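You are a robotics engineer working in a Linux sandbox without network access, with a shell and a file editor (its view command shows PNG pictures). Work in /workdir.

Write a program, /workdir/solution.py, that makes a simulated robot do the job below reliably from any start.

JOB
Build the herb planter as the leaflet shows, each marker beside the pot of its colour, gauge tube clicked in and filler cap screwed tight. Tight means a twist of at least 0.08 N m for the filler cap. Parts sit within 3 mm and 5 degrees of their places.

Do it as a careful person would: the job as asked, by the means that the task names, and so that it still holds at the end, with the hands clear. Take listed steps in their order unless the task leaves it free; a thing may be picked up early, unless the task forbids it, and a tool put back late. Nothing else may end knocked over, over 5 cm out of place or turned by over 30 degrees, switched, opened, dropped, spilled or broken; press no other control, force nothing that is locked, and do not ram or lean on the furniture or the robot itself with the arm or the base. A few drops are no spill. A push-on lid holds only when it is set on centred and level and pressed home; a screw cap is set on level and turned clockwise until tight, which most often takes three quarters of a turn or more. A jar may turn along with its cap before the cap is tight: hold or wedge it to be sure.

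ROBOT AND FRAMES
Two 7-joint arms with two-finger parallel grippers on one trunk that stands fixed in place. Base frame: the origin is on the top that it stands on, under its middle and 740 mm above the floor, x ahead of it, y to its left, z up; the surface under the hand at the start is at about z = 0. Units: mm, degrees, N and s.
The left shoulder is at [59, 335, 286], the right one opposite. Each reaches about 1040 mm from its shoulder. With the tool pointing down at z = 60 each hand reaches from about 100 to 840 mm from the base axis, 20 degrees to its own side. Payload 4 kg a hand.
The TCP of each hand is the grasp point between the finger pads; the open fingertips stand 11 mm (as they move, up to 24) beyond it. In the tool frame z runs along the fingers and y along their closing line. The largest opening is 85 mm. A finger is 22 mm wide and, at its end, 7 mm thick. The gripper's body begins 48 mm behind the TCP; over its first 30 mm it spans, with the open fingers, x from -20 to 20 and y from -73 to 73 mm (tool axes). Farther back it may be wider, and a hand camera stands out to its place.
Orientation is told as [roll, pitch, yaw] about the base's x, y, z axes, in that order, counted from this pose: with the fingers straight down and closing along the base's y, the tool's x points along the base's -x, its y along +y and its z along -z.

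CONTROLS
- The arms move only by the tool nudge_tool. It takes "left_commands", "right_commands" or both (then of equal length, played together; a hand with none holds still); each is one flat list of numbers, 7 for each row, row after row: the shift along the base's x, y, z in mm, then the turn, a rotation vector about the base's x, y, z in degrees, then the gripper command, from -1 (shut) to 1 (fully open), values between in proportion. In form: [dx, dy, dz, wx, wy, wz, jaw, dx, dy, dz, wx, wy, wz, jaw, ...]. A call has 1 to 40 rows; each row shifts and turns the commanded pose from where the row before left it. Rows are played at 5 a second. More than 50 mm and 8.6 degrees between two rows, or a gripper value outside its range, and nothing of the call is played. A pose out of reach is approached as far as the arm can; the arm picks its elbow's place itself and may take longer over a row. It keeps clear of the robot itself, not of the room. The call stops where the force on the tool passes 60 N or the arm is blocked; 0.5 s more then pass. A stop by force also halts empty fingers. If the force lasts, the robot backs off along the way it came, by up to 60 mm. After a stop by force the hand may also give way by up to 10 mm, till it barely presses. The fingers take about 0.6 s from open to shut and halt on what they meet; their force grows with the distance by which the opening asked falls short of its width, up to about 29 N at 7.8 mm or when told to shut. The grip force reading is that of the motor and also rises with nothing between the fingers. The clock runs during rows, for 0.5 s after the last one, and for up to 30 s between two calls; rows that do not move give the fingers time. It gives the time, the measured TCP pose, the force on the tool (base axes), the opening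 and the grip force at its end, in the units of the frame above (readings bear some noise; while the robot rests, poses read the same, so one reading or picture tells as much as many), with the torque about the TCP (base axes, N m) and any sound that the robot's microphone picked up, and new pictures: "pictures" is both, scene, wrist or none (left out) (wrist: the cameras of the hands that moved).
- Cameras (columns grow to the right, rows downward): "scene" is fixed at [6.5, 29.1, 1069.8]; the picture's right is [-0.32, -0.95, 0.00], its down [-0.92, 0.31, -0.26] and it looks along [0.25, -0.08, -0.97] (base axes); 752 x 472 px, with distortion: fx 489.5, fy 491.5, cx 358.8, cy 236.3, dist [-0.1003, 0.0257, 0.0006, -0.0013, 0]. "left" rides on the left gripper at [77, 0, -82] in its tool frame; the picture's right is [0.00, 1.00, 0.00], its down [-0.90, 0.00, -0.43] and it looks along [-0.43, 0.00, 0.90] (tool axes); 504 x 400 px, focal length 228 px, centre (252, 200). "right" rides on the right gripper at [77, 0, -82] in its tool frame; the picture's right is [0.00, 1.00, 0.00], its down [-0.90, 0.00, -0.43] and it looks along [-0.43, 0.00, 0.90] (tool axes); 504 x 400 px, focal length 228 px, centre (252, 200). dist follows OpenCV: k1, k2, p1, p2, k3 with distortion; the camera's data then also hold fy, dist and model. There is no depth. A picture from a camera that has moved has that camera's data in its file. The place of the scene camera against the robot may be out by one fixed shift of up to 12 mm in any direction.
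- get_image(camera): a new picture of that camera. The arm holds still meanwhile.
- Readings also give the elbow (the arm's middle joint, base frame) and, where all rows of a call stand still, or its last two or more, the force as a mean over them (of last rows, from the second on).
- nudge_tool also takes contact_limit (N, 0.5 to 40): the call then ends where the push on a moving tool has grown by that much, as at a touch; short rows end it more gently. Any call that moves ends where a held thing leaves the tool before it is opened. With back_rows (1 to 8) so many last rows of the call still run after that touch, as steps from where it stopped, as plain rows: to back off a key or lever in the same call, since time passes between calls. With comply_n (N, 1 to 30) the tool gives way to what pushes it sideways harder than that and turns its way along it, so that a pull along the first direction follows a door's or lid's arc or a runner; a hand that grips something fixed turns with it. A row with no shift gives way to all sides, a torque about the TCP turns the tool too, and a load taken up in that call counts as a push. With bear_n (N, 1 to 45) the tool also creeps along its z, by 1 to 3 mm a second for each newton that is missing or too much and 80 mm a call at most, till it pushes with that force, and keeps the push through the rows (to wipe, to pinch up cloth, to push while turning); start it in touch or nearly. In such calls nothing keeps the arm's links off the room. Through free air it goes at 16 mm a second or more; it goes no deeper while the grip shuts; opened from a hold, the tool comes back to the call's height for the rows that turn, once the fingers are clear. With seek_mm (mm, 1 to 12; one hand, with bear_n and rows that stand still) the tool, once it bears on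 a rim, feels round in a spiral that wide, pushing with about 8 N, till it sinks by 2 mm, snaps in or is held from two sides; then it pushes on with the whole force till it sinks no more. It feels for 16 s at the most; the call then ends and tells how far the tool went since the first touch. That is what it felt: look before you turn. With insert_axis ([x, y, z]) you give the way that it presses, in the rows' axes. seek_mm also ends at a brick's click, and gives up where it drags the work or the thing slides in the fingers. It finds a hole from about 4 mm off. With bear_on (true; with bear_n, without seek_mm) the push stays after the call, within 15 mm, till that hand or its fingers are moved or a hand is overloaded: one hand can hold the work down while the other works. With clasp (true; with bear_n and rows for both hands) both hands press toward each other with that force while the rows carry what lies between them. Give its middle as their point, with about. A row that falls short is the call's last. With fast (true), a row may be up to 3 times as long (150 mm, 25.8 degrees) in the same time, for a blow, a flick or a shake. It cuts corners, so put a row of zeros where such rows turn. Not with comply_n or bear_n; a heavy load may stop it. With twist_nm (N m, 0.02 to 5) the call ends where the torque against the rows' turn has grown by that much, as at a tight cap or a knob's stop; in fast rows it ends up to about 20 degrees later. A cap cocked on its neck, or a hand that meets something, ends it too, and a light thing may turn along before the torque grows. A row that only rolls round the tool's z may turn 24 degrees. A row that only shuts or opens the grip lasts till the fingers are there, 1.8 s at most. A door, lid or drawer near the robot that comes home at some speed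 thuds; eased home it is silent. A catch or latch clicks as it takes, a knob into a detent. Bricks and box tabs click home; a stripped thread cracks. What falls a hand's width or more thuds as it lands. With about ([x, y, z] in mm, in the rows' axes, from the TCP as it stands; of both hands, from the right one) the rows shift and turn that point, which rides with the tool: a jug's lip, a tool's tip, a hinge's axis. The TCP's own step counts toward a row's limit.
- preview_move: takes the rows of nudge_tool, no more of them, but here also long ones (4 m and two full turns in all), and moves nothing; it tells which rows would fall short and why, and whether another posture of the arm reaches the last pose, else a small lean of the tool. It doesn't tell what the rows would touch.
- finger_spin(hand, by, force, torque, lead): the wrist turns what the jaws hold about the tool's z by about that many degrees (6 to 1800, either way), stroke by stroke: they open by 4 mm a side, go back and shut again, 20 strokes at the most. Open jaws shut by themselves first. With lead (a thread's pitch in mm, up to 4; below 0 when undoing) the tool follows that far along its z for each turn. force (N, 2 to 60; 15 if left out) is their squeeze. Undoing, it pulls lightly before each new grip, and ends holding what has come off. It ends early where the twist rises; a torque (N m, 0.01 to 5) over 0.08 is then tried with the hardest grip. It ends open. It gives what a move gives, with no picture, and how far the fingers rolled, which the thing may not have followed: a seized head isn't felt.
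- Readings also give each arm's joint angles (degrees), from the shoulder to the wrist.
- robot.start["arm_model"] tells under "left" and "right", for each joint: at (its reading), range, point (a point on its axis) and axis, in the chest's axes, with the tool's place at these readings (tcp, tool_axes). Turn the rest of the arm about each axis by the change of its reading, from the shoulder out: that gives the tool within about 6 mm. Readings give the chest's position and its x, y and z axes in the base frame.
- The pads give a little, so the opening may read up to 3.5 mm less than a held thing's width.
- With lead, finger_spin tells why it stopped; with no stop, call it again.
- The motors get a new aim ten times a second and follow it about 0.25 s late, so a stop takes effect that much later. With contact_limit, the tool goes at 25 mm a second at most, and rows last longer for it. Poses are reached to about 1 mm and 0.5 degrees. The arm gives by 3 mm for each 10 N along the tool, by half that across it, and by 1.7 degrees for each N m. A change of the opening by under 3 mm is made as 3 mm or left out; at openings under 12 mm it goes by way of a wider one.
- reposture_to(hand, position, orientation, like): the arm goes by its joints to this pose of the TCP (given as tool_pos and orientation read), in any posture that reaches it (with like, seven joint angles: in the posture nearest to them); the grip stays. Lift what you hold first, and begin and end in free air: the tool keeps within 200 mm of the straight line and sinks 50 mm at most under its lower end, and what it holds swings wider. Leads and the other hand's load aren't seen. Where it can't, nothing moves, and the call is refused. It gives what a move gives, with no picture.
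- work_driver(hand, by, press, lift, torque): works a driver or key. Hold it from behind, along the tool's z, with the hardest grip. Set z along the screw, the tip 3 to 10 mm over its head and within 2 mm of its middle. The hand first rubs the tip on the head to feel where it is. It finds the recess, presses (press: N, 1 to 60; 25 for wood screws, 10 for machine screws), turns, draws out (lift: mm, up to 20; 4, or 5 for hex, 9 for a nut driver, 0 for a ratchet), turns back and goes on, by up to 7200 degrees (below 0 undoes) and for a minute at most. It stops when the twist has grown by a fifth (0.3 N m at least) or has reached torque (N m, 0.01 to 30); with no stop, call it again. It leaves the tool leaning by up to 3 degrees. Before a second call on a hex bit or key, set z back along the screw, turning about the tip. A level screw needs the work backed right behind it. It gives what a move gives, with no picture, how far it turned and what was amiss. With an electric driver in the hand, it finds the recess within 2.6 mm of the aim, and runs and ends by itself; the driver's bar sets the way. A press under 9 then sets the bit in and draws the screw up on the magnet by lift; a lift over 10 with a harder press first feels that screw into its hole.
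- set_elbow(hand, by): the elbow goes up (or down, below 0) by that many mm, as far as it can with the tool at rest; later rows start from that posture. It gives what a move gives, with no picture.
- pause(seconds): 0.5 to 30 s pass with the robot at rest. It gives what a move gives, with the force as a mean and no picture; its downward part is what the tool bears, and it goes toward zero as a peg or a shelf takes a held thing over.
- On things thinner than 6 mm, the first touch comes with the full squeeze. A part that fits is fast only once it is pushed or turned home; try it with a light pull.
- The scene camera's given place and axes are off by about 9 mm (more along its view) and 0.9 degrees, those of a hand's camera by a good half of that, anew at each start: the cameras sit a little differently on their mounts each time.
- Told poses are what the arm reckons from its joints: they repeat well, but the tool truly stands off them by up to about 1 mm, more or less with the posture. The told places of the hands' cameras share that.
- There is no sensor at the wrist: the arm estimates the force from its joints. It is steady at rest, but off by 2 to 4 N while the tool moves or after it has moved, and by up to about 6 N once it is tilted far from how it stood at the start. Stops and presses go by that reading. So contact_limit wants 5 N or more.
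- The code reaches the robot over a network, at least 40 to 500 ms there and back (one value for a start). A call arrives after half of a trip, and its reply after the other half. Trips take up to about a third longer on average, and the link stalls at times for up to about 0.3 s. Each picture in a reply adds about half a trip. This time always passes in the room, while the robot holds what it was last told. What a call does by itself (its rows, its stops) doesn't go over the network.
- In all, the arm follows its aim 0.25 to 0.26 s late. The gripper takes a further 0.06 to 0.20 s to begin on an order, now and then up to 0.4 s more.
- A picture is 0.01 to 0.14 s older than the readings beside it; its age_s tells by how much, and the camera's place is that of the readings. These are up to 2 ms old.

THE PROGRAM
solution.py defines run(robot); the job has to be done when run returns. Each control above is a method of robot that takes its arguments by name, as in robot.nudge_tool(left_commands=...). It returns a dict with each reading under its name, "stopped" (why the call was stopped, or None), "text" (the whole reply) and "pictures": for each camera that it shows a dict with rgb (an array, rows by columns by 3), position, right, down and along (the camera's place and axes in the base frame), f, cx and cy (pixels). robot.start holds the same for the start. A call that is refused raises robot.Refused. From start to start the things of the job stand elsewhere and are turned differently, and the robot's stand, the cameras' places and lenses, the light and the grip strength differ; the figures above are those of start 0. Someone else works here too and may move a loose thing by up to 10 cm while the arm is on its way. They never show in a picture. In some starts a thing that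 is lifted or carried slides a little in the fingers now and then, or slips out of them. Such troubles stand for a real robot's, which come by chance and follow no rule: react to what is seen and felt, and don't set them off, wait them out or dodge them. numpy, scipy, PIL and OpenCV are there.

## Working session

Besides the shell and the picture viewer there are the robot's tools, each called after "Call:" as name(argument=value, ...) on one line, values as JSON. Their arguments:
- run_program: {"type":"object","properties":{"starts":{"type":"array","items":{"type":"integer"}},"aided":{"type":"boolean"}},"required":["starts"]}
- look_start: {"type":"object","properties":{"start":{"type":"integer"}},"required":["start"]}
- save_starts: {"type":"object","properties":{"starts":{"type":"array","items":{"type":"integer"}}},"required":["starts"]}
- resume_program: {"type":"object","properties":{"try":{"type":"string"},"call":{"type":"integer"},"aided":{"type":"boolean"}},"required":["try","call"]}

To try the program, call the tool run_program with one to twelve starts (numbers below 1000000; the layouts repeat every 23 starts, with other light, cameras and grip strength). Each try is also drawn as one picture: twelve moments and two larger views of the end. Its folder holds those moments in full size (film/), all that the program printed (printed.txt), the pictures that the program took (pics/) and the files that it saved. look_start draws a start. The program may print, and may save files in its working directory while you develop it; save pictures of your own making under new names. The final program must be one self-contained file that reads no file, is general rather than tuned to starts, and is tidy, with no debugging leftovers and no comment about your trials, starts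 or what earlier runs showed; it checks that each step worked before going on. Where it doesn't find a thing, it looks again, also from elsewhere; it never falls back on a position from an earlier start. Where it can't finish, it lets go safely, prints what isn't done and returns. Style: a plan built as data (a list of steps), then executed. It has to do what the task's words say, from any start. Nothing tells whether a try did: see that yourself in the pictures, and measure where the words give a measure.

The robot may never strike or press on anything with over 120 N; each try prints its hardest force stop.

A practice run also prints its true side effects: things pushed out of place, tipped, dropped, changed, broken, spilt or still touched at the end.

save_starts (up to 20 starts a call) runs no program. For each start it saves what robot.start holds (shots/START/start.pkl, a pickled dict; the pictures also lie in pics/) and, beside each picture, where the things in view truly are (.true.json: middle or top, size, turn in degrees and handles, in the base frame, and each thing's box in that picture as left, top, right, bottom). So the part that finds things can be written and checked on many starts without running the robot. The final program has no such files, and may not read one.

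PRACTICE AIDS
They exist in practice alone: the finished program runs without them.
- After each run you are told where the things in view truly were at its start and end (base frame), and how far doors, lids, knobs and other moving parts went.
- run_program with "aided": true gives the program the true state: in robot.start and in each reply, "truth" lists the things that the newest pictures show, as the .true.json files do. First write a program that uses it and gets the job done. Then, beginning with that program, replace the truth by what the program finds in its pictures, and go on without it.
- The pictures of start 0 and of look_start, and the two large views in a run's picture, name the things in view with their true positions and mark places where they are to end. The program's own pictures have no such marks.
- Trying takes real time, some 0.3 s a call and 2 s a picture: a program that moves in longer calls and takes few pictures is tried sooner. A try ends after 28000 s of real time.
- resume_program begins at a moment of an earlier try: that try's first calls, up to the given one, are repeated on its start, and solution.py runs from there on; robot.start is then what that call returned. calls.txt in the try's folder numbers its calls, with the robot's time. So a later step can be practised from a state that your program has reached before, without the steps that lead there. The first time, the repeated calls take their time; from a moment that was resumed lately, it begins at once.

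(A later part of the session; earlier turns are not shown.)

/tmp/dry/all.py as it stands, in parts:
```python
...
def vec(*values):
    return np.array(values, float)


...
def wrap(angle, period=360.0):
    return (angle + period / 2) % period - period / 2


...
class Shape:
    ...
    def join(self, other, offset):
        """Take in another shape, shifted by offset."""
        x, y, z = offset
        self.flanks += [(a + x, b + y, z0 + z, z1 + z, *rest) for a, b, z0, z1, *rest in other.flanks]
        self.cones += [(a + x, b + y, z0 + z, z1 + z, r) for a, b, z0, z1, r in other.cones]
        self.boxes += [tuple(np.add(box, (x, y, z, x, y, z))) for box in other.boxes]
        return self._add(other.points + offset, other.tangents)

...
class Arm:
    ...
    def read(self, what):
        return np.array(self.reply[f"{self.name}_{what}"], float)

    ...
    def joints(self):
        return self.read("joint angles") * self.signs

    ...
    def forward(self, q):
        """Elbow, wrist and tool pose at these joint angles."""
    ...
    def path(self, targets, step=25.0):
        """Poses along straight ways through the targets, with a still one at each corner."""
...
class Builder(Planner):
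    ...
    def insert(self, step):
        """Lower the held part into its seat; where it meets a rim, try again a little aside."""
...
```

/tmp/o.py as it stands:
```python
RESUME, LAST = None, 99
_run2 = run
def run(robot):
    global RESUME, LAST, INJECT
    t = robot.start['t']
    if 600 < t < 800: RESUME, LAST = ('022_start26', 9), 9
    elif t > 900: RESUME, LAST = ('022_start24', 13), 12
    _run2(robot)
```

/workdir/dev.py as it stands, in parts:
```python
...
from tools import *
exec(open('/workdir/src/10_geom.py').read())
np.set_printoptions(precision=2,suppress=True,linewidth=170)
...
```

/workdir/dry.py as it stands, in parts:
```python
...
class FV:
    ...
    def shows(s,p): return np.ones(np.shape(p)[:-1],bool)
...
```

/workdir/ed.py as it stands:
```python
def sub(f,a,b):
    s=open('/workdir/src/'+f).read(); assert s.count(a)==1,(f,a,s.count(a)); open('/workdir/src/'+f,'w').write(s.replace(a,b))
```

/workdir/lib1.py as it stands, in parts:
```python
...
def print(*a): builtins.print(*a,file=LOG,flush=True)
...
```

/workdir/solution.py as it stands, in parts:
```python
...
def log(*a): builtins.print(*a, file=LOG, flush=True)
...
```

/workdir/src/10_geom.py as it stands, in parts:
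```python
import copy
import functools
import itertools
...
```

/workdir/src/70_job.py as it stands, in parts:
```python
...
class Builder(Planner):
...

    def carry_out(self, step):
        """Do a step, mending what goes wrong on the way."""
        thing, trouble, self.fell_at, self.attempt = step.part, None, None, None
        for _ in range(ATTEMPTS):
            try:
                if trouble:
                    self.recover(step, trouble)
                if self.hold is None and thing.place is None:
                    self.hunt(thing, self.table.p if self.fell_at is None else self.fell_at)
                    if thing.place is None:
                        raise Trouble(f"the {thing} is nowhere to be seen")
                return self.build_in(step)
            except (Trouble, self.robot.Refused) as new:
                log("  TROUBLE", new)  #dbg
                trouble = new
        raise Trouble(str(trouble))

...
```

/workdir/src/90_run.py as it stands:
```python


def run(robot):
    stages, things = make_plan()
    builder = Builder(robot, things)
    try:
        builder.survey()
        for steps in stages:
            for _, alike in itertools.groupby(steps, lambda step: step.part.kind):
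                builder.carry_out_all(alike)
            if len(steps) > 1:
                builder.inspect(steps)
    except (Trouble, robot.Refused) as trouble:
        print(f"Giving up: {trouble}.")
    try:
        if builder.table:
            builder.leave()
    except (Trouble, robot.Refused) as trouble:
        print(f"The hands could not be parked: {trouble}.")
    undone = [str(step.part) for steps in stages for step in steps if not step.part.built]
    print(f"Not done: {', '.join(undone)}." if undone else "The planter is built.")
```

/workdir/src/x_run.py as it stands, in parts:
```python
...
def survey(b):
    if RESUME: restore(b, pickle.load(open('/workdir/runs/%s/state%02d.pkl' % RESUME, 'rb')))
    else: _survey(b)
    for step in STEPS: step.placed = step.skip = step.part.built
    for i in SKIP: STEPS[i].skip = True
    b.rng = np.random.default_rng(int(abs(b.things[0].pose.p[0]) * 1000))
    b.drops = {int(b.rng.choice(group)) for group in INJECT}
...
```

```bash
cd /workdir; python3 - <<'E'
from ed import sub
sub('10_geom.py','''import copy
''','''"""Builds the herb planter as its leaflet shows.

The plan (make_plan) is a list of steps, each a part, what it is built into and its seat there. The hands' cameras
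find the parts by fitting their shapes to the pictures' edges and colours. For each step the arm and the grasp are
chosen that suit both ends of the way; the part is lowered into its seat by feel, clicked in or screwed tight where
the step says so, and looked at again. A part that was moved or has slipped out is searched for and taken anew.

Units are mm, degrees and N, in the robot's base frame unless a name or a note says otherwise.
"""
import copy
''')
sub('90_run.py','''        builder.survey()
''','''        builder.get_ready()
''')
sub('70_job.py','''    def carry_out(self, step):
''','''    def get_ready(self):
        """Survey the table, a second time if that goes wrong."""
        try:
            self.survey()
        except (Trouble, self.robot.Refused) as trouble:  #dbg:except (Trouble, self.robot.Refused):
            log("  TROUBLE in the survey", trouble)  #dbg
            self.survey()

    def carry_out(self, step):
''')
E
printf 'RESUME, LAST = None, 99\nINJECT = []\n' > /tmp/o.py; ./mk.sh src/x_run.py /tmp/o.py; cat /tmp/dryall.sh; python3 dry.py 022_start40 022_start27; tail -3 solution.py
```

```text
cd /workdir
A="017_start0 017_start1 017_start2 015_start3 017_start4 017_start5 015_start6 017_start7 015_start8 021_start101 021_start102"
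B="021_start103 021_start104 019_start13 020_start14 020_start15 019_start16 020_start18 020_start19 020_start20 020_start21 020_start22"
(timeout 560 python3 -u dry.py $A > /tmp/dA.txt 2>&1 & timeout 560 python3 -u dry.py $B > /tmp/dB.txt 2>&1; wait); cut -c1-200 /tmp/dA.txt /tmp/dB.txt
The planter is built.
022_start40 18s sim 913 strain 0.9 END 345 912.8483021287155 undone [] 0.4 0.0 0.1 0.0 0.1 0.5 2.0 inf 2.4 0.8 3.1 0.0 2.4 0.1 3.2 0.8 0.6 1.9 2.1 2.3 6.6
     STEP 6 filler cap  TROUBLE the hand has no room to turn the filler cap
The planter is built.
022_start27 35s sim 1126 strain 0.9 END 442 1126.4022646107428 undone [] 1.1 0.5 0.0 1.6 0.7 2.8 1.7 inf 3.0 0.1 3.1 0.1 2.0 0.5 0.5 0.1 0.8 2.8 2.2 inf inf 1.7 1.4
     STEP 6 filler cap  TROUBLE the hand has no room to turn the filler cap
    log('END', robot.n, robot.t, 'undone', [str(s.part) for s in STEPS if not s.part.built])
RESUME, LAST = None, 99
INJECT = []
```

Call:
run_program(starts=[63,51,52,53,54,55,57])

```text
start 63: the program ran to its end; ended at 1218 s after 469 calls; force stops 0; side effects: none; picture: runs/025_start63/film.png
truly, at the start (base frame, mm): planter tank middle [290.0, 56.0, 30.0], turned 172.0 degrees; planter deck middle [181.0, -164.0, 16.0], turned -174.0 degrees; wick middle [455.0, -78.0, 23.0], turned 33.0 degrees; green herb pot middle [392.0, 284.0, 36.0], turned -93.0 degrees; clear dome middle [618.0, 453.0, 29.0], turned -103.0 degrees; green marker middle [433.0, 372.0, 28.0], turned -157.0 degrees; wick middle [433.0, 187.0, 23.0], turned 19.0 degrees; purple herb pot middle [191.0, 281.0, 36.0], turned -15.0 degrees; clear dome middle [179.0, 372.0, 29.0], turned 101.0 degrees; purple marker middle [372.0, 526.0, 28.0], turned 146.0 degrees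; wick middle [536.0, -212.0, 23.0], turned -73.0 degrees; yellow herb pot middle [305.0, 235.0, 36.0], turned -4.0 degrees; clear dome middle [274.0, 538.0, 29.0], turned -174.0 degrees; yellow marker middle [383.0, 365.0, 28.0], turned 156.0 degrees; wick middle [649.0, -161.0, 23.0], turned -11.0 degrees; orange herb pot middle [297.0, 369.0, 36.0], turned -116.0 degrees
truly, at the end (base frame, mm): planter tank middle [290.0, 56.0, 30.0], turned 172.0 degrees; planter deck middle [290.0, 55.0, 69.0], turned 172.0 degrees; green herb pot middle [354.0, 6.0, 73.0], turned -101.0 degrees; clear dome middle [275.0, 17.0, 105.0], turned 129.0 degrees; green marker middle [314.0, -22.0, 78.0], turned 172.0 degrees; purple herb pot middle [275.0, 17.0, 73.0], turned 66.0 degrees; clear dome middle [365.0, 85.0, 105.0], turned 106.0 degrees; purple marker middle [235.0, -11.0, 78.0], turned -8.0 degrees; yellow herb pot middle [365.0, 84.0, 73.0], turned -9.0 degrees; clear dome middle [354.0, 5.0, 105.0], turned -167.0 degrees; yellow marker middle [334.0, 123.0, 78.0], turned 172.0 degrees; orange herb pot middle [286.0, 96.0, 73.0], turned 147.0 degrees; clear dome middle [287.0, 96.0, 105.0], turned 90.0 degrees; orange marker middle [255.0, 134.0, 78.0], turned -8.0 degrees; level float middle [206.0, 22.0, 45.0], turned -7.0 degrees; gauge tube middle [207.0, 21.0, 91.0], turned -61.0 degrees
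The planter is built.

start 51: the program ran to its end; ended at 1433 s after 560 calls; force stops 0; side effects: none; picture: runs/025_start51/film.png
truly, at the start (base frame, mm): planter tank middle [262.0, -190.0, 30.0], turned -107.0 degrees; planter deck middle [262.0, -545.0, 16.0], turned -108.0 degrees; wick middle [551.0, -435.0, 23.0], turned -152.0 degrees; green herb pot middle [363.0, 43.0, 36.0], turned -26.0 degrees; clear dome middle [71.0, 140.0, 29.0], turned 18.0 degrees; green marker middle [475.0, 135.0, 33.0], turned -90.0 degrees; wick middle [333.0, -352.0, 23.0], turned 29.0 degrees; purple herb pot middle [201.0, 119.0, 36.0], turned -59.0 degrees; clear dome middle [280.0, 320.0, 29.0], turned 110.0 degrees; purple marker middle [543.0, 120.0, 28.0], turned 136.0 degrees; wick middle [506.0, -331.0, 23.0], turned 101.0 degrees; yellow herb pot middle [131.0, -1.0, 36.0], turned 167.0 degrees; clear dome middle [364.0, 267.0, 29.0], turned 172.0 degrees; yellow marker middle [447.0, 24.0, 28.0], turned -1.0 degrees; wick middle [441.0, -609.0, 23.0], turned 92.0 degrees; orange herb pot middle [288.0, 189.0, 36.0], turned 89.0 degrees
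truly, at the end (base frame, mm): planter tank middle [262.0, -192.0, 30.0], turned -107.0 degrees; planter deck middle [261.0, -192.0, 69.0], turned -107.0 degrees; green herb pot middle [318.0, -137.0, 73.0], turned -12.0 degrees; clear dome middle [318.0, -137.0, 105.0], turned 16.0 degrees; green marker middle [340.0, -181.0, 78.0], turned 74.0 degrees; purple herb pot middle [296.0, -214.0, 73.0], turned 105.0 degrees; clear dome middle [241.0, -115.0, 105.0], turned 137.0 degrees; purple marker middle [317.0, -257.0, 78.0], turned 74.0 degrees; yellow herb pot middle [242.0, -115.0, 73.0], turned 165.0 degrees; clear dome middle [218.0, -191.0, 105.0], turned 171.0 degrees; yellow marker middle [200.0, -139.0, 78.0], turned -106.0 degrees; orange herb pot middle [219.0, -191.0, 73.0], turned 103.0 degrees; clear dome middle [296.0, -215.0, 105.0], turned -68.0 degrees; orange marker middle [178.0, -216.0, 78.0], turned -106.0 degrees; level float middle [281.0, -279.0, 45.0], turned -98.0 degrees; gauge tube middle [282.0, -280.0, 91.0], turned -38.0 degrees
The planter is built.

start 52: the program ran to its end; ended at 1645 s after 575 calls; force stops 0; side effects: none; picture: runs/025_start52/film.png
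truly, at the start (base frame, mm): planter tank middle [304.0, -180.0, 30.0], turned 171.0 degrees; planter deck middle [214.0, -539.0, 16.0], turned 46.0 degrees; wick middle [475.0, -152.0, 23.0], turned 114.0 degrees; green herb pot middle [403.0, -25.0, 36.0], turned -94.0 degrees; clear dome middle [220.0, 357.0, 29.0], turned -16.0 degrees; green marker middle [477.0, -40.0, 28.0], turned -130.0 degrees; wick middle [276.0, -360.0, 23.0], turned 157.0 degrees; purple herb pot middle [183.0, 94.0, 36.0], turned -94.0 degrees; clear dome middle [193.0, 236.0, 29.0], turned 51.0 degrees; purple marker middle [623.0, 90.0, 28.0], turned -118.0 degrees; wick middle [624.0, -434.0, 23.0], turned 132.0 degrees; yellow herb pot middle [313.0, -24.0, 36.0], turned -89.0 degrees; clear dome middle [347.0, 200.0, 29.0], turned -88.0 degrees; yellow marker middle [565.0, 85.0, 28.0], turned -13.0 degrees; wick middle [580.0, -428.0, 23.0], turned 25.0 degrees; orange herb pot middle [291.0, 69.0, 36.0], turned -72.0 degrees
truly, at the end (base frame, mm): planter tank middle [217.0, -172.0, 30.0], turned 167.0 degrees; planter deck middle [218.0, -172.0, 69.0], turned 167.0 degrees; green herb pot middle [278.0, -226.0, 73.0], turned -91.0 degrees; clear dome middle [297.0, -149.0, 105.0], turned -2.0 degrees; green marker middle [235.0, -250.0, 78.0], turned -13.0 degrees; purple herb pot middle [200.0, -208.0, 73.0], turned 28.0 degrees; clear dome middle [200.0, -208.0, 105.0], turned 98.0 degrees; purple marker middle [157.0, -232.0, 78.0], turned 167.0 degrees; yellow herb pot middle [296.0, -149.0, 73.0], turned -86.0 degrees; clear dome middle [278.0, -226.0, 105.0], turned -176.0 degrees; yellow marker middle [268.0, -108.0, 78.0], turned -14.0 degrees; orange herb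 pot middle [218.0, -130.0, 73.0], turned 155.0 degrees; clear dome middle [218.0, -129.0, 105.0], turned 115.0 degrees; orange marker middle [190.0, -90.0, 78.0], turned 167.0 degrees; gauge tube middle [132.0, -198.0, 91.0], turned 23.0 degrees; filler cap middle [151.0, -115.0, 73.0], turned 156.0 degrees
The planter is built.

start 53: the program ran to its end; ended at 1180 s after 498 calls; force stops 0; side effects: none; picture: runs/025_start53/film.png
truly, at the start (base frame, mm): planter tank middle [286.0, -195.0, 30.0], turned -93.0 degrees; planter deck middle [200.0, -535.0, 16.0], turned 93.0 degrees; wick middle [453.0, -324.0, 23.0], turned 72.0 degrees; green herb pot middle [339.0, -15.0, 36.0], turned 179.0 degrees; clear dome middle [263.0, 347.0, 29.0], turned -67.0 degrees; green marker middle [492.0, 44.0, 28.0], turned -32.0 degrees; wick middle [258.0, -374.0, 23.0], turned -94.0 degrees; purple herb pot middle [252.0, 13.0, 36.0], turned -98.0 degrees; clear dome middle [109.0, 144.0, 29.0], turned -56.0 degrees; purple marker middle [341.0, 86.0, 28.0], turned 82.0 degrees; wick middle [379.0, -352.0, 23.0], turned 67.0 degrees; yellow herb pot middle [87.0, -78.0, 36.0], turned -69.0 degrees; clear dome middle [227.0, 193.0, 29.0], turned 88.0 degrees; yellow marker middle [421.0, -101.0, 28.0], turned -89.0 degrees; wick middle [581.0, -479.0, 23.0], turned -102.0 degrees; orange herb pot middle [262.0, 113.0, 36.0], turned -96.0 degrees
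truly, at the end (base frame, mm): planter tank middle [285.0, -197.0, 30.0], turned -93.0 degrees; planter deck middle [285.0, -197.0, 69.0], turned -93.0 degrees; green herb pot middle [328.0, -130.0, 73.0], turned 160.0 degrees; clear dome middle [323.0, -210.0, 105.0], turned -41.0 degrees; green marker middle [359.0, -168.0, 78.0], turned -93.0 degrees; purple herb pot middle [323.0, -210.0, 73.0], turned 34.0 degrees; clear dome middle [242.0, -206.0, 105.0], turned -59.0 degrees; purple marker middle [355.0, -247.0, 78.0], turned 87.0 degrees; yellow herb pot middle [248.0, -126.0, 73.0], turned -41.0 degrees; clear dome middle [247.0, -126.0, 105.0], turned 25.0 degrees; yellow marker middle [213.0, -159.0, 78.0], turned -93.0 degrees; orange herb pot middle [243.0, -206.0, 73.0], turned 110.0 degrees; clear dome middle [327.0, -130.0, 105.0], turned -36.0 degrees; orange marker middle [209.0, -239.0, 78.0], turned -93.0 degrees; level float middle [325.0, -277.0, 45.0], turned -86.0 degrees; gauge tube middle [325.0, -278.0, 91.0], turned 64.0 degrees
The planter is built.

start 54: the program ran to its end; ended at 1182 s after 494 calls; force stops 0; side effects: none; picture: runs/025_start54/film.png
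truly, at the start (base frame, mm): planter tank middle [263.0, -176.0, 30.0], turned 179.0 degrees; planter deck middle [232.0, -475.0, 16.0], turned 82.0 degrees; wick middle [412.0, -530.0, 23.0], turned 124.0 degrees; green herb pot middle [362.0, -21.0, 36.0], turned 134.0 degrees; clear dome middle [345.0, 205.0, 29.0], turned -86.0 degrees; green marker middle [543.0, 59.0, 28.0], turned 142.0 degrees; wick middle [335.0, -302.0, 23.0], turned -128.0 degrees; purple herb pot middle [129.0, 5.0, 36.0], turned 26.0 degrees; clear dome middle [59.0, 236.0, 29.0], turned 65.0 degrees; purple marker middle [511.0, 284.0, 28.0], turned -24.0 degrees; wick middle [514.0, -555.0, 23.0], turned -23.0 degrees; yellow herb pot middle [223.0, 15.0, 36.0], turned -108.0 degrees; clear dome middle [154.0, 188.0, 29.0], turned 9.0 degrees; yellow marker middle [419.0, 70.0, 28.0], turned 5.0 degrees; wick middle [395.0, -369.0, 23.0], turned 61.0 degrees; orange herb pot middle [261.0, 115.0, 36.0], turned -131.0 degrees
truly, at the end (base frame, mm): planter tank middle [265.0, -176.0, 30.0], turned 179.0 degrees; planter deck middle [266.0, -176.0, 69.0], turned 179.0 degrees; green herb pot middle [336.0, -217.0, 73.0], turned 149.0 degrees; clear dome middle [337.0, -217.0, 105.0], turned -87.0 degrees; green marker middle [298.0, -249.0, 78.0], turned -1.0 degrees; purple herb pot middle [255.0, -214.0, 73.0], turned 111.0 degrees; clear dome middle [258.0, -136.0, 105.0], turned 73.0 degrees; purple marker middle [219.0, -248.0, 78.0], turned -1.0 degrees; yellow herb pot middle [337.0, -137.0, 73.0], turned -110.0 degrees; clear dome middle [337.0, -138.0, 105.0], turned 8.0 degrees; yellow marker middle [301.0, -103.0, 78.0], turned -1.0 degrees; orange herb pot middle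 [258.0, -136.0, 73.0], turned -157.0 degrees; clear dome middle [256.0, -215.0, 105.0], turned -92.0 degrees; orange marker middle [221.0, -102.0, 78.0], turned -1.0 degrees; gauge tube middle [187.0, -220.0, 91.0], turned 85.0 degrees; filler cap middle [189.0, -135.0, 73.0], turned -167.0 degrees
The planter is built.

start 55: the program ran to its end; ended at 1059 s after 469 calls; force stops 0; side effects: none; picture: runs/025_start55/film.png
truly, at the start (base frame, mm): planter tank middle [197.0, -156.0, 30.0], turned 7.0 degrees; planter deck middle [243.0, -524.0, 16.0], turned 54.0 degrees; wick middle [376.0, -219.0, 23.0], turned 169.0 degrees; green herb pot middle [384.0, 34.0, 36.0], turned 87.0 degrees; clear dome middle [255.0, 226.0, 29.0], turned 72.0 degrees; green marker middle [437.0, 154.0, 28.0], turned -156.0 degrees; wick middle [566.0, -454.0, 23.0], turned 161.0 degrees; purple herb pot middle [124.0, 9.0, 36.0], turned 91.0 degrees; clear dome middle [123.0, 169.0, 29.0], turned 121.0 degrees; purple marker middle [405.0, 254.0, 28.0], turned 87.0 degrees; wick middle [403.0, -357.0, 23.0], turned -168.0 degrees; yellow herb pot middle [289.0, 36.0, 36.0], turned -72.0 degrees; clear dome middle [345.0, 264.0, 29.0], turned 106.0 degrees; yellow marker middle [475.0, 31.0, 33.0], turned -90.0 degrees; wick middle [441.0, -335.0, 23.0], turned -178.0 degrees; orange herb pot middle [357.0, 132.0, 36.0], turned -93.0 degrees
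truly, at the end (base frame, mm): planter tank middle [197.0, -157.0, 30.0], turned 7.0 degrees; planter deck middle [197.0, -158.0, 69.0], turned 7.0 degrees; green herb pot middle [121.0, -128.0, 73.0], turned 74.0 degrees; clear dome middle [122.0, -127.0, 105.0], turned 141.0 degrees; green marker middle [154.0, -90.0, 78.0], turned -172.0 degrees; purple herb pot middle [202.0, -118.0, 73.0], turned -3.0 degrees; clear dome middle [131.0, -208.0, 105.0], turned -156.0 degrees; purple marker middle [233.0, -80.0, 78.0], turned 8.0 degrees; yellow herb pot middle [132.0, -208.0, 73.0], turned 28.0 degrees; clear dome middle [202.0, -117.0, 105.0], turned 35.0 degrees; yellow marker middle [172.0, -235.0, 78.0], turned -173.0 degrees; orange herb pot middle [212.0, -197.0, 73.0], turned 143.0 degrees; clear dome middle [212.0, -197.0, 105.0], turned 69.0 degrees; orange marker middle [252.0, -225.0, 78.0], turned -172.0 degrees; level float middle [268.0, -103.0, 45.0], turned 53.0 degrees; gauge tube middle [268.0, -103.0, 91.0], turned 44.0 degrees
The planter is built.

start 57: the program ran to its end; ended at 1078 s after 457 calls; force stops 0; side effects: none; picture: runs/025_start57/film.png
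truly, at the start (base frame, mm): planter tank middle [305.0, -188.0, 30.0], turned -90.0 degrees; planter deck middle [256.0, -527.0, 16.0], turned 168.0 degrees; wick middle [147.0, -324.0, 23.0], turned -49.0 degrees; green herb pot middle [396.0, 13.0, 36.0], turned 38.0 degrees; clear dome middle [80.0, 136.0, 29.0], turned -151.0 degrees; green marker middle [379.0, 85.0, 28.0], turned -93.0 degrees; wick middle [486.0, -179.0, 23.0], turned 14.0 degrees; purple herb pot middle [159.0, -20.0, 36.0], turned -84.0 degrees; clear dome middle [483.0, 330.0, 29.0], turned -9.0 degrees; purple marker middle [470.0, 256.0, 28.0], turned -142.0 degrees; wick middle [423.0, -314.0, 23.0], turned -139.0 degrees; yellow herb pot middle [282.0, 15.0, 36.0], turned -105.0 degrees; clear dome middle [382.0, 280.0, 29.0], turned -106.0 degrees; yellow marker middle [486.0, -18.0, 28.0], turned -114.0 degrees; wick middle [458.0, -209.0, 23.0], turned -104.0 degrees; orange herb pot middle [274.0, 104.0, 36.0], turned 64.0 degrees
truly, at the end (base frame, mm): planter tank middle [307.0, -188.0, 30.0], turned -90.0 degrees; planter deck middle [307.0, -187.0, 69.0], turned -90.0 degrees; green herb pot middle [348.0, -118.0, 73.0], turned -7.0 degrees; clear dome middle [268.0, -197.0, 105.0], turned -152.0 degrees; green marker middle [380.0, -153.0, 78.0], turned -90.0 degrees; purple herb pot middle [347.0, -198.0, 73.0], turned -130.0 degrees; clear dome middle [348.0, -118.0, 105.0], turned -25.0 degrees; purple marker middle [381.0, -233.0, 78.0], turned 90.0 degrees; yellow herb pot middle [268.0, -117.0, 73.0], turned -135.0 degrees; clear dome middle [269.0, -117.0, 105.0], turned -61.0 degrees; yellow marker middle [234.0, -154.0, 78.0], turned -90.0 degrees; orange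 herb pot middle [268.0, -197.0, 73.0], turned 94.0 degrees; clear dome middle [347.0, -198.0, 105.0], turned 162.0 degrees; orange marker middle [235.0, -233.0, 78.0], turned -90.0 degrees; level float middle [352.0, -266.0, 45.0], turned -77.0 degrees; gauge tube middle [352.0, -265.0, 91.0], turned -52.0 degrees
The planter is built.
```

```bash
cd /workdir; for s in 63 51 52 53 54 55 57; do echo "== $s"; grep -E "TROUBLE|GIVEN|CRASH|END|stopover|drag|INJECTED|UNCONF|OUT OF|visit:|HANGS|DROPPED|SLID|side step|refuge|refused|short|unhand|thud|crack" runs/025_start$s/log.txt | cut -c1-170 | head -30; done; ls runs/025_start63 | grep -v '^ov' 
```

```text
== 63
  TROUBLE the wick was not found
   back to refuge [ 180.7 -164.9   64.2] [ 180.8 -164.9  124.2]
   side step [ 180.8 -164.9  124.2] [ 200.8 -164.9  144.2]
    unhand 0.02 z 94.6
    unhand 0.08 z 95.0
    unhand -0.06 z 95.7
    unhand 0.00 z 95.7
    unhand 0.41 z 93.8
   stopover cost 3.17 [ 240.2 -155.1   15.6] yaw 90 tilt 94
END 469 1218.1 undone []
== 51
    unhand 0.02 z 93.7
    unhand -0.13 z 95.1
    unhand 0.00 z 94.3
    unhand 0.03 z 94.3
    unhand 0.02 z 94.0
    unhand 0.03 z 93.5
    unhand 0.11 z 92.7
    unhand 0.52 z 92.2
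   stopover cost 5.50 [ 270.6 -463.5   15.6] yaw 120 tilt 94
   refused [  28.1   52.9   39.9   99.3    7.1   83.9 -138.7] (array([-13.1,  13.2,   0. , 128.6, -28. ,  65.3, -30.8]), 0) [ 260.7 -241.1  193.1]
  TROUBLE the right arm was stopped: stopped in row 5 (right hand): the held thing left the tool; the commanded pose is now the measured one
  DROPPED at [282.  317.6 176.6]
   stopover cost 10.43 [556.6 354.6  24.2] yaw 30 tilt 90
   stopover cost 2.41 [569.1 333.    0. ] yaw 0 tilt 0
    SLID
    SLID
END 560 1433.0 undone []
== 52
    unhand 0.02 z 95.0
    unhand 0.07 z 96.7
    unhand 0.47 z 96.3
   stopover cost 2.72 [ 340.  -417.5   15.6] yaw 150 tilt 94
   refused [  1.  -14.8   0.7  69.6   0.4  80.4  -0.4] (array([ 21.7,  32.6,   0. , 100.2,  19. ,  60.2,  44.2]), 0) [ 461.8 -263.7  135.7]
    SLID
      [383 nudge_tool t=967] heard: thud
  TROUBLE the left arm was stopped: stopped (left hand): the held thing left the tool; the commanded pose is now the measured one
  DROPPED at [625.1  94.8 197.8]
   stopover cost 7.15 [356.4   1.   -0. ] yaw 60 tilt 0
   stopover cost 10.09 [256.7 128.1   6.9] yaw 120 tilt 95
    SLID
   stopover cost 6.58 [566.4 301.   -0. ] yaw 0 tilt 0
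   stopover cost 11.35 [543.5 261.3   6.9] yaw 150 tilt 95
   stopover cost 4.22 [566.4 301.   -0. ] yaw 0 tilt 0
    SLID
END 575 1645.0 undone []
== 53
  TROUBLE the right arm was stopped: stopped (right hand): the held thing left the tool; the commanded pose is now the measured one
  DROPPED at [ 278.3 -448.5  151.2]
    SLID
    unhand 0.15 z 94.8
    unhand 0.02 z 94.3
    unhand 0.01 z 93.9
    unhand 0.01 z 93.1
    unhand 0.01 z 93.1
    unhand 0.01 z 93.1
    unhand 0.02 z 92.5
    unhand 0.00 z 92.6
    unhand 0.13 z 92.2
    unhand 0.11 z 92.2
    unhand 0.71 z 92.0
   stopover cost 3.68 [ 575.2 -456.9   15.6] yaw -30 tilt 94
    SLID
END 498 1179.6 undone []
== 54
  TROUBLE the wick was not found
    SLID
    unhand -0.01 z 95.4
    unhand -0.12 z 99.1
    unhand -0.08 z 100.0
    unhand 0.60 z 99.5
   stopover cost 5.02 [ 341.1 -363.    15.6] yaw -30 tilt 94
   refused [-96.4  46.5 -39.4 126.9 -28.   52.9 144.2] (array([ 48.8,  14.4,   0. , 126.7,   5.8,  73. ,   6.5]), 0) [ 167.9 -252.4  193.3]
END 494 1181.6 undone []
== 55
    unhand 0.03 z 94.1
    unhand -0.04 z 96.2
    unhand 0.35 z 95.5
   stopover cost 2.01 [ 410.  -280.5   15.6] yaw 150 tilt 94
END 469 1058.8 undone []
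== 57
      [95 nudge_tool t=278] left hand out of reach, approached as far as the arm can: row 8 (row 8: the arm would meet the robot's body; short by 14.0 mm and 0.0 degrees)
   short [ 150.6 -322.8   78. ] [ -5.9  -0.3 -31.7   0.    0.    0.1] [-76.8  57.6  -1.3  50.5  13.8  72.2  86.7] (array([-76.5,  59.6,   0. ,  52.5,  12.9,  68.1,  86.6]
  TROUBLE the left arm fell short
    unhand 0.03 z 95.5
    unhand 0.01 z 94.6
    unhand 0.10 z 95.2
    unhand 0.14 z 94.2
    unhand 0.24 z 93.8
   stopover cost 5.23 [ 349.6 -397.3   15.6] yaw -30 tilt 94
   stopover cost 3.58 [ 304.7 -442.3   15.6] yaw 120 tilt 94
END 457 1078.4 undone []
calls.txt
film
film.png
joints.jsonl
log.txt
meta.jsonl
pics
printed.txt
solution.py
state00.pkl
state01.pkl
state02.pkl
state03.pkl
state04.pkl
state05.pkl
state06.pkl
state07.pkl
state08.pkl
state09.pkl
state10.pkl
state11.pkl
state12.pkl
state13.pkl
state14.pkl
state15.pkl
state16.pkl
state17.pkl
state18.pkl
state19.pkl
```

View /workdir/runs/025_start52/film.png

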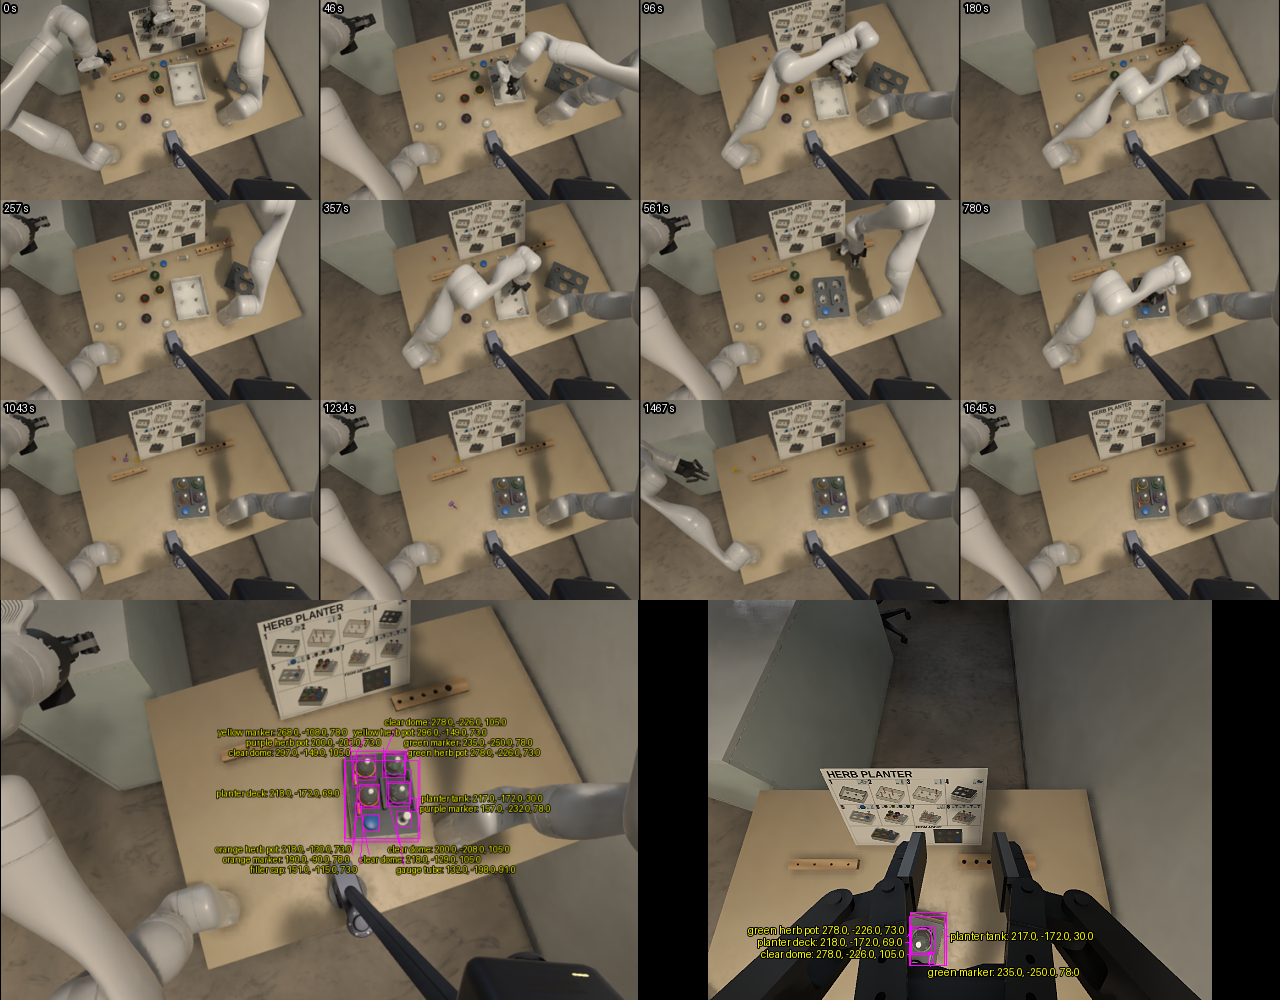

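```bash
cd /workdir; head -60 runs/025_start52/log.txt | cut -c1-220; head -50 runs/025_start52/calls.txt | cut -c1-160; cat runs/025_start52/printed.txt | head
```

```text
   gather tank 0.57 [ 304.1 -175.8   -4.5] 171 0 | 0.35 [ 364.4 -186.4   -1.4] -7 0
  seat right [-0.1  0.5 -7.5  0.5 -0.  -0.2] [0.3 0. ]
  seat left [ 2.4 -1.3 -9.4  0.4  0.4  0.3] [0.4 0.1]
   gather tank 0.43 [ 223.9 -167.5    0.2] 170 0 | 0.39 [ 303.6 -180.2    0.2] 171 0
   gather deck 0.82 [ 213.8 -538.8   -0.3] 46 0 | 0.50 [ 171.9 -582.    -0.4] -134 0
   gather green pot 0.69 [403.2 -24.3  -0. ] 0 0
   gather purple pot 0.70 [182.7  94.8  -0.6] -0 0
   gather yellow pot 0.67 [314.  -23.7   0.2] -0 0
   gather orange pot 0.69 [290.5  69.8   0.5] 0 0
   gather filler cap 0.74 [ 471.8 -102.     0.8] -0 0
  seat right [ 0.5 -1.3 -7.8  0.2 -0.1 -0.1]
  seat left [ 1.6 -1.9 -9.2  0.2  0.6 -0. ]
   gather float rack 0.78 [ 482.5 -444.8   -0. ] 90 0 | 0.57 [ 482.3 -510.3   -0.6] 90 0
   gather marker rack 0.80 [475.4 112.8   1.2] 90 0 | 0.56 [475.4 169.8   1.3] 90 0
   gather float 0.74 [ 482.2 -504.6    3. ] -0 0
   gather dome 0.66 [347.6 200.8  -1.5] 0 0 | 0.65 [194.1 237.1   0.8] 0 0 | 0.64 [219.6 358.4  -0.7] 0 0 | 0.63 [126.2  -2.7  -0.1] 0 0
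   gather gauge tube 0.53 [ 464.3 -255.1   15. ] 167 95
   gather green marker 0.70 [477.3 -39.    0.9] 52 0 | 0.32 [508.   -1.3   3.9] 51 72
   gather purple marker 0.73 [623.5  91.5  -0.3] 62 0 | 0.44 [668.7 111.9   2. ] 24 72
   gather yellow marker 0.73 [565.2  85.9   1.6] -11 0 | 0.37 [613.7  91.1   4.1] 6 72
   gather orange marker 0.75 [585.1 170.3   0.1] 40 0 | 0.36 [626.6 199.6   4.5] 37 72
   gather wick 0.71 [ 276.4 -359.2    0.3] 0 0 | 0.66 [ 475.1 -152.1    1.3] 0 0 | 0.64 [ 624.1 -433.7    0.2] 0 0 | 0.48 [ 580.6 -427.    -0.3] 0 0 | 0.13 [631.5 103.    0. ] -0 0
STEP 0 wick call 43 t 131 cpu 83 real 422
   direct cost 1.19
   left at [ 276.4 -359.2    0.3] tilt 0 lean 12 width 12 opening 32.0 [-72.3  61.4   0.   53.5   0.7  53.2  -3. ]
    refit wick 1 share 0.69 moved [ 0.   0.5 -0.2  0.   0.  -0. ] z 0.1
    refit wick 2 share 0.55 moved [ 0.7 -0.   0.5  0.   0.   0. ] z 0.6
    shut on 12.0 36.3 left 0.2 [-0.8 -0.5  0.3  0.1 -0.   0.2]
    in hand support 0.34 y 0.5 [-0. -0. -0. -0. -0. -0.]
    goal cost 0.12 rise 18 [-65.4  46.1   0.   88.1   7.   34.7 -24.8]
    held 0.26 / 0.27 width 12.0 [-0.  -0.   0.1  0.   0.   0. ]
    refit tank 1 share 0.78 moved [ 3.1  0.3 -0.4 -0.  -0.   0.7] z -0.2
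    check wick 1 share 0.22 judge 0.00 [-0.3  0.1 -0.1  0.2 -0.1  0. ]
    empty False
    held 0.25 / 0.26 width 12.0 [ 0.   0.   2.5 -0.  -0.   0. ]
    refit tank 2 share 0.68 moved [ 0.   0.1 -0.1 -0.  -0.  -0. ] z -0.3
    foot seen off by [-0.  -0.   2.5]
      [58 nudge_tool t=198] stopped in row 9 (left hand): TOUCH
    lowered [0. 0. 0.] left 1.9 off [-0.6  0.1  1.9] F [ 0.2 -0.7  1.9]
    open T -0.06
    check wick 1 share 0.43 judge 0.00 [-0.3 -0.3 -0.4 -0.2 -0.2  0. ]
STEP 1 wick call 60 t 202 cpu 84 real 511
   direct cost 0.07
   left at [ 475.1 -152.1    1.3] tilt 0 lean 0 width 12 opening 32.0 [-49.3  58.2   0.   59.5  -0.   62.3 -40.7]
    refit wick 1 share 0.50 moved [ 0.7  1.1  0.1 -0.   0.  -0. ] z 1.4
    refit wick 2 share 0.57 moved [-0.2 -0.   0.4 -0.  -0.  -0. ] z 1.8
    shut on 12.0 35.8 left -0.1 [-0.6 -0.6  0.9 -0.   0.1 -0. ]
    in hand support 0.26 y 0.7 [-0.  -0.  -0.5 -0.   0.   0. ]
    goal cost 0.05 rise 18 [-74.9  48.3   0.   82.    0.   49.7  -9.3]
    held 0.46 / 0.49 width 12.0 [-0.  -0.  -0.9 -0.  -0.   0. ]
    refit tank 1 share 0.76 moved [-0.3 -0.3 -0.1 -0.   0.  -0. ] z -0.4
    check wick 1 share 0.34 judge 0.00 [ 0.2 -1.1  0.5  0.4  0.2 -0. ]
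    empty True
    held 0.23 / 0.29 width 12.0 [-0.  -0.  -1.9  0.  -0.  -0. ]
    refit tank 2 share 0.69 moved [-0.2  0.2  0.3 -0.   0.   0. ] z -0.1
    foot seen off by [ 0.   0.  -2.5]
      [74 nudge_tool t=227] stopped in row 8 (left hand): TOUCH
    lowered [0. 0. 0.] left 3.1 off [-0.4  0.6  3.1] F [ 1.1 -0.1  2.6]
    open T -0.11
    check wick 1 share 0.50 judge 0.00 [-0.2  0.5 -0.9 -0.3  0.   0. ]
1 1.2 s nudge_tool
2 2.3 s nudge_tool
3 10.3 s reposture_to
4 17.5 s reposture_to
5 17.7 s get_image
6 18.0 s get_image
7 20.6 s reposture_to
8 24.7 s reposture_to
9 24.9 s get_image
10 27.2 s reposture_to
11 27.4 s get_image
12 30.0 s reposture_to
13 30.2 s get_image
14 32.9 s reposture_to
15 33.0 s get_image
16 35.5 s reposture_to
17 35.7 s get_image
18 46.1 s reposture_to
19 46.3 s get_image
20 50.3 s reposture_to
21 56.6 s reposture_to
22 56.8 s get_image
23 59.0 s reposture_to
24 59.2 s get_image
25 61.6 s reposture_to
26 61.8 s get_image
27 69.0 s reposture_to
28 69.1 s get_image
29 75.3 s reposture_to
30 75.5 s get_image
31 81.8 s reposture_to
32 82.0 s get_image
33 96.3 s reposture_to
34 96.5 s get_image
35 105.6 s reposture_to
36 113.0 s reposture_to
37 113.2 s get_image
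38 119.2 s reposture_to
39 119.4 s get_image
40 127.3 s reposture_to
41 127.5 s get_image
42 131.1 s reposture_to
43 131.3 s get_image
44 170.0 s reposture_to
45 171.7 s nudge_tool
46 175.6 s reposture_to
47 175.8 s get_image
48 178.6 s nudge_tool
49 179.8 s nudge_tool
50 182.5 s nudge_tool
The planter is built.
```

```bash
cd /workdir; grep -n -B14 -A22 "fell short" runs/025_start57/log.txt | cut -c1-260; sed -n 88,102p runs/025_start57/calls.txt | cut -c1-200; grep -n -E "twist|unhand" runs/025_start57/log.txt | cut -c1-200
```

```text
72-    empty False
73-    held 0.45 / 0.45 width 12.0 [-0.   0.   0.2 -0.  -0.   0. ]
74-    refit tank 2 share 0.60 moved [ 0.1 -0.1 -0.   0.  -0.  -0. ] z 0.0
75-    foot seen off by [-0.   0.   1.2]
76-      [89 nudge_tool t=261] stopped in row 8 (left hand): TOUCH
77-    lowered [0. 0. 0.] left 1.8 off [-0.6 -0.5  1.8] F [-1.1 -0.6  2. ]
78-    open T 0.08
79-    check wick 1 share 0.42 judge 0.00 [-0.3 -0.5  0.1 -0.  -0.  -0. ]
80-STEP 3 wick call 91 t 264 cpu 91 real 620
81-   direct cost 3.94
82-   left at [ 147.3 -324.2   -0.1] tilt 0 lean 12 width 12 opening 32.0 [-76.5  61.4   0.   53.5  13.2  65.4  86. ]
83-    refit wick 1 share 0.60 moved [ 0.   0.6 -0.4 -0.  -0.   0. ] z -0.5
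84-      [95 nudge_tool t=278] left hand out of reach, approached as far as the arm can: row 8 (row 8: the arm would meet the robot's body; short by 14.0 mm and 0.0 degrees)
85-   short [ 150.6 -322.8   78. ] [ -5.9  -0.3 -31.7   0.    0.    0.1] [-76.8  57.6  -1.3  50.5  13.8  72.2  86.7] (array([-76.5,  59.6,   0. ,  52.5,  12.9,  68.1,  86.6]), 0)
86:  TROUBLE the left arm fell short
87-   direct cost 3.79
88-   left at [ 147.3 -323.6   -0.5] tilt 0 lean 25 width 12 opening 32.0 [-70.4  63.3   0.   53.7  27.1  67.6  73.9]
89-    refit wick 1 share 0.52 moved [ 0.1  0.5 -0.3 -0.  -0.   0. ] z -0.8
90-    refit wick 2 share 0.49 moved [-0.  -0.   0.3 -0.  -0.   0. ] z -0.5
91-    shut on 12.0 29.4 left 1.6 [-0.5 -0.3 -0.7 -0.1  0.  -0.1]
92-    in hand support 0.34 y 0.2 [ 0.  -0.   0.8  0.   0.  -0. ]
93-    goal cost 0.28 rise 18 [-55.4  55.1   0.   71.6  26.2  64.6  56.7]
94-    held 0.67 / 0.67 width 12.0 [ 0.  -0.  -0.1  0.   0.  -0. ]
95-    refit tank 1 share 0.77 moved [-0.1 -0.1 -0.6 -0.  -0.  -0.2] z -0.6
96-    check wick 1 share 0.20 judge 0.01 [ 0.   0.7 -0.2  0.  -0.1  0. ]
97-    empty False
98-    held 0.53 / 0.54 width 12.0 [ 0. -0.  0.  0. -0. -0.]
99-    refit tank 2 share 0.60 moved [ 0.1  0.2  0.4 -0.  -0.   0. ] z -0.2
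100-    foot seen off by [0.  0.  0.8]
101-      [105 nudge_tool t=299] stopped in row 10 (left hand): TOUCH
102-    lowered [0. 0. 0.] left 0.7 off [1.6 0.1 0.7] F [-0.3 -0.2  1.8]
103-    open T 0.11
104-    check wick 1 share 0.61 judge 0.00 [ 0.4 -0.3 -0.2  0.1 -0.2  0. ]
105-STEP 4 float call 107 t 303 cpu 93 real 679
106-   direct cost 0.97
107-   right at [ 455.6 -579.9    3.6] tilt 0 lean 0 width 5.6 opening 25.6 [-32.3  36.5   0.   99.7   0.   43.8 -42.7]
108-    refit float 1 share 0.77 moved [-0.5  0.1  0.4  0.  -0.  -0. ] z 4.1
88 258.6 s nudge_tool
89 260.7 s nudge_tool
90 261.8 s nudge_tool
91 264.0 s nudge_tool
92 265.5 s nudge_tool
93 276.0 s reposture_to
94 276.1 s get_image
95 278.4 s nudge_tool
96 280.6 s nudge_tool
97 282.7 s nudge_tool
98 283.7 s nudge_tool
99 286.3 s nudge_tool
100 288.1 s nudge_tool
101 289.5 s nudge_tool
102 292.8 s nudge_tool
162:    twist 60 z 94.8 [-65.6  55.2  12.3  59.  -11.1  66.9  62.3] T 0.04 [-1.2 -0.6  4.3] 
163:    twist 60 z 94.3 [-60.5  56.9  25.   58.9 -22.4  68.2   8.4] T 0.01 [-4.4  1.9  3.5] 
164:    twist 60 z 93.9 [-55.7  59.8  38.1  58.8 -34.1  71.1 -45.3] T 0.01 [-1.2 -0.3  4.9] 
165:    twist 60 z 93.4 [ -52.1   63.3   49.8   58.6  -44.8   74.9 -100.5] T 0.04 [-2.2  0.2  3.7] 
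166:    unhand 0.03 z 95.5
168:    twist 60 z 94.7 [-66.3  54.9  10.3  59.4  -9.2  66.2  70.4] T -0.02 [ 1.3 -0.1  0. ] STOP
169:    twist 4 z 94.6 [-65.9  54.9  11.2  59.4 -10.   66.2  66.8] T -0.09 [-2.1  3.2  5.5] 
170:    unhand 0.01 z 94.6
171:    twist 60 z 94.3 [-60.6  56.9  24.   58.8 -21.2  68.   12.9] T -0.05 [-1.1 -0.6  4.7] 
172:    twist 60 z 93.8 [-56.1  60.   37.3  57.9 -33.3  71.5 -40.6] T -0.04 [ 0.5 -1.2  3.4] 
173:    twist 60 z 93.2 [-53.   62.9  47.5  57.7 -42.8  74.9 -96.2] T 0.04 [ 0.6 -0.6  2.2] 
174:    unhand 0.10 z 95.2
176:    twist 60 z 94.3 [-66.4  54.8   9.9  59.6  -8.7  66.   73. ] T -0.06 [1.  1.3 0.5] STOP
177:    twist 4 z 94.2 [-66.1  54.9  10.7  59.5  -9.4  66.1  69.8] T 0.06 [-0.9  2.2  5.3] 
178:    unhand 0.14 z 94.2
180:    twist 60 z 94.2 [-65.4  55.1  12.5  59.5 -11.1  66.1  62. ] T 0.03 [ 0.3  2.2 -0.3] STOP
181:    twist 4 z 93.8 [-65.1  55.1  13.2  59.6 -11.8  65.9  59. ] T 0.23 [-0.5  3.2  4.1] 
182:    unhand 0.24 z 93.8
```

```bash
cd /workdir; cat > /tmp/caps.py <<'E'
import sys,glob,re,json; sys.path.insert(0,'/workdir')
import numpy as np
src="".join(open(f).read() for f in sorted(glob.glob("/workdir/src/[1-3]*.py"))); exec(src)
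def kin(h):
    a=object.__new__(Arm); a.side=1 if h=='left' else -1; a.shoulder=vec(60,330*a.side,285.7); a.signs=vec(-a.side,1,-a.side,1,-a.side,1,-a.side); return a
for d in sorted(glob.glob('/workdir/runs/0[12]*_start*')):
    try: L=open(d+'/log.txt').read().split('\n'); J=[json.loads(l) for l in open(d+'/joints.jsonl')]
    except Exception: continue
    i=[k for k,l in enumerate(L) if l.startswith('STEP 6 ')]; j=[k for k,l in enumerate(L) if l.startswith('STEP 7 ')]
    if not i or not j: continue
    seg=L[i[0]:j[0]]
    if not any('unhand' in l for l in seg): continue
    hand=[l.split()[0] for l in seg if ' at [' in l and 'tilt' in l][-1]; a=kin(hand)
    n0=int(re.findall(r'\[(\d+) nudge_tool',[l for l in seg[:min(k for k,l in enumerate(seg) if 'twist' in l)] if 'TOUCH' in l][-1])[0]) if any('TOUCH' in l for l in seg) else None
    n1=int(L[j[0]].split('call')[1].split()[0]); tot=0; last=None
    for r in J:
        if n0 and n0<=r[0]<=n1 and r[1]=='nudge_tool':
            t=a.forward(np.array(r[3 if hand=='right' else 5])*a.signs)[2]; y=t.yaw
            if last is not None and -70<wrap(y-last)<0 and t.p[2]<110: tot-=wrap(y-last)
            last=y
    print(d[-13:],hand,'%4.0f'%tot,' '.join(l.split()[1] for l in seg if 'unhand' in l),'|',' '.join(re.findall(r'T (\S+)',l)[0] for l in seg if 'twist' in l and 'T ' in l and 'stopped' not in l)[-40:],'|',[l.strip()[:70] for l in seg if 'settled' in l or 'lowered' in l][-2:])
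E
python3 /tmp/caps.py 2>&1 | cut -c1-330
```

```text
s/022_start23 left  552 0.05 0.06 0.35 | 0.12 0.11 0.09 0.11 0.09 0.16 -0.10 0.44 | ['lowered [0. 0. 0.] left 4.4 off [0.2 0.6 4.4] F [-0.2 -1.1  0.3]', 'settled [-1.   1.7  0.   0.   0.  -1.6] 0.67']
s/022_start24 left  543 0.01 0.03 0.00 0.23 0.02 0.60 | 01 0.02 -0.03 0.13 -0.15 0.03 -0.13 0.62 | ['lowered [0. 0. 0.] left 4.4 off [-0.3  0.5  4.4] F [-0.1 -0.6  1.7]', 'settled [ 1.6  0.3  0.  -0.   0.  -0.7] 0.70']
s/022_start25 left  545 0.02 0.00 0.01 -0.04 0.55 | 0.18 0.01 0.22 0.17 0.28 -0.01 0.16 0.67 | ['lowered [0. 0. 0.] left 4.5 off [-0.2 -0.3  4.5] F [ 0.4 -0.1  1.6]', 'settled [-0.6  0.4 -0.   0.  -0.  -1. ] 0.69']
s/022_start26 left  549 0.02 0.01 0.02 0.14 0.02 -0.04 0.52 | 06 -0.01 0.06 0.01 -0.05 0.02 -0.23 0.40 | ['lowered [0. 0. 0.] left 4.4 off [ 0.3 -0.6  4.4] F [-2.4 -0.4  0.9]', 'settled [ 1.1  0.1 -0.  -0.   0.  -0.5] 0.70']
s/022_start27 left  545 0.02 0.06 0.02 0.05 0.16 0.77 | 0.05 0.02 0.07 -0.04 0.01 0.21 0.02 0.70 | ['lowered [0. 0. 0.] left 4.3 off [0.7 0.1 4.3] F [ 2.3 -0.7 -1. ]', 'settled [ 2.   3.2 -0.   0.   0.  -2.5] 0.66']
s/022_start33 left  546 0.02 0.00 0.04 0.05 0.08 0.06 0.15 0.93 |  0.11 0.15 0.04 0.16 0.26 0.22 0.07 0.98 | ['lowered [0. 0. 0.] left 5.6 off [-0.2  0.1  5.6] F [1.  0.5 2.3]', 'settled [ 1.1  2.2 -0.   0.  -0.  -0.8] 0.66']
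s/025_start51 left  557 0.02 -0.13 0.00 0.03 0.02 0.03 0.11 0.52 |  -0.22 -0.13 -0.07 -0.29 0.03 -0.26 0.34 | ['lowered [0. 0. 0.] left 3.1 off [0.4 0.3 3.1] F [-0.6  2.8  1.1]', 'settled [ 2.2  0.4  0.  -0.   0.  -0.2] 0.64']
s/025_start52 left  545 0.02 0.07 0.47 | -0.18 -0.18 -0.24 -0.13 -0.07 -0.29 0.31 | ['lowered [1.2 0.  0. ] left 5.2 off [ 0.3 -0.   5.2] F [ 0.8 -0.4  2.9]', 'settled [ 2.7  5.9  0.  -0.  -0.  -3.9] 0.67']
s/025_start53 left  546 0.15 0.02 0.01 0.01 0.01 0.01 0.02 0.00 0.13 0.11 0.71 |  -0.14 -0.13 -0.03 -0.19 0.11 -0.08 0.42 | ['lowered [0. 0. 0.] left 4.4 off [-0.1  0.4  4.4] F [-0.6 -0.8  2.7]', 'settled [ 1.6  0.1  0.   0.   0.  -0.2] 0.69']
s/025_start54 left  544 -0.01 -0.12 -0.08 0.60 |  0.16 0.10 0.08 0.04 0.15 0.12 0.04 0.56 | ['lowered [1.2 0.  0. ] left 5.4 off [ 0.4 -0.4  5.4] F [-2.1 -1.3 -1.9]', 'settled [-0.3  0.8 -0.  -0.   0.  -0.3] 0.64']
s/025_start55 left  550 0.03 -0.04 0.35 |  0.01 -0.14 -0.11 -0.12 -0.05 -0.10 0.22 | ['lowered [0. 0. 0.] left 4.5 off [ 0.1 -0.5  4.5] F [1.9 0.6 1.4]', 'settled [ 0.8 -0.5  0.   0.  -0.  -0.5] 0.70']
s/025_start57 left  545 0.03 0.01 0.10 0.14 0.24 | 09 -0.05 -0.04 0.04 -0.06 0.06 0.03 0.23 | ['lowered [0. 0. 0.] left 5.1 off [ 0.8 -0.2  5.1] F [ 0.8 -0.7  0.8]', 'settled [ 0.9  1.1  0.  -0.   0.   0. ] 0.68']
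s/025_start63 right  559 0.02 0.08 -0.06 0.00 0.41 |  -0.07 -0.23 -0.18 -0.05 0.09 -0.19 0.36 | ['lowered [0. 0. 0.] left 3.5 off [ 0.2 -0.4  3.5] F [-0.9  0.   1.1]', 'settled [-0.5 -0.3  0.   0.   0.  -0.5] 0.65']
```

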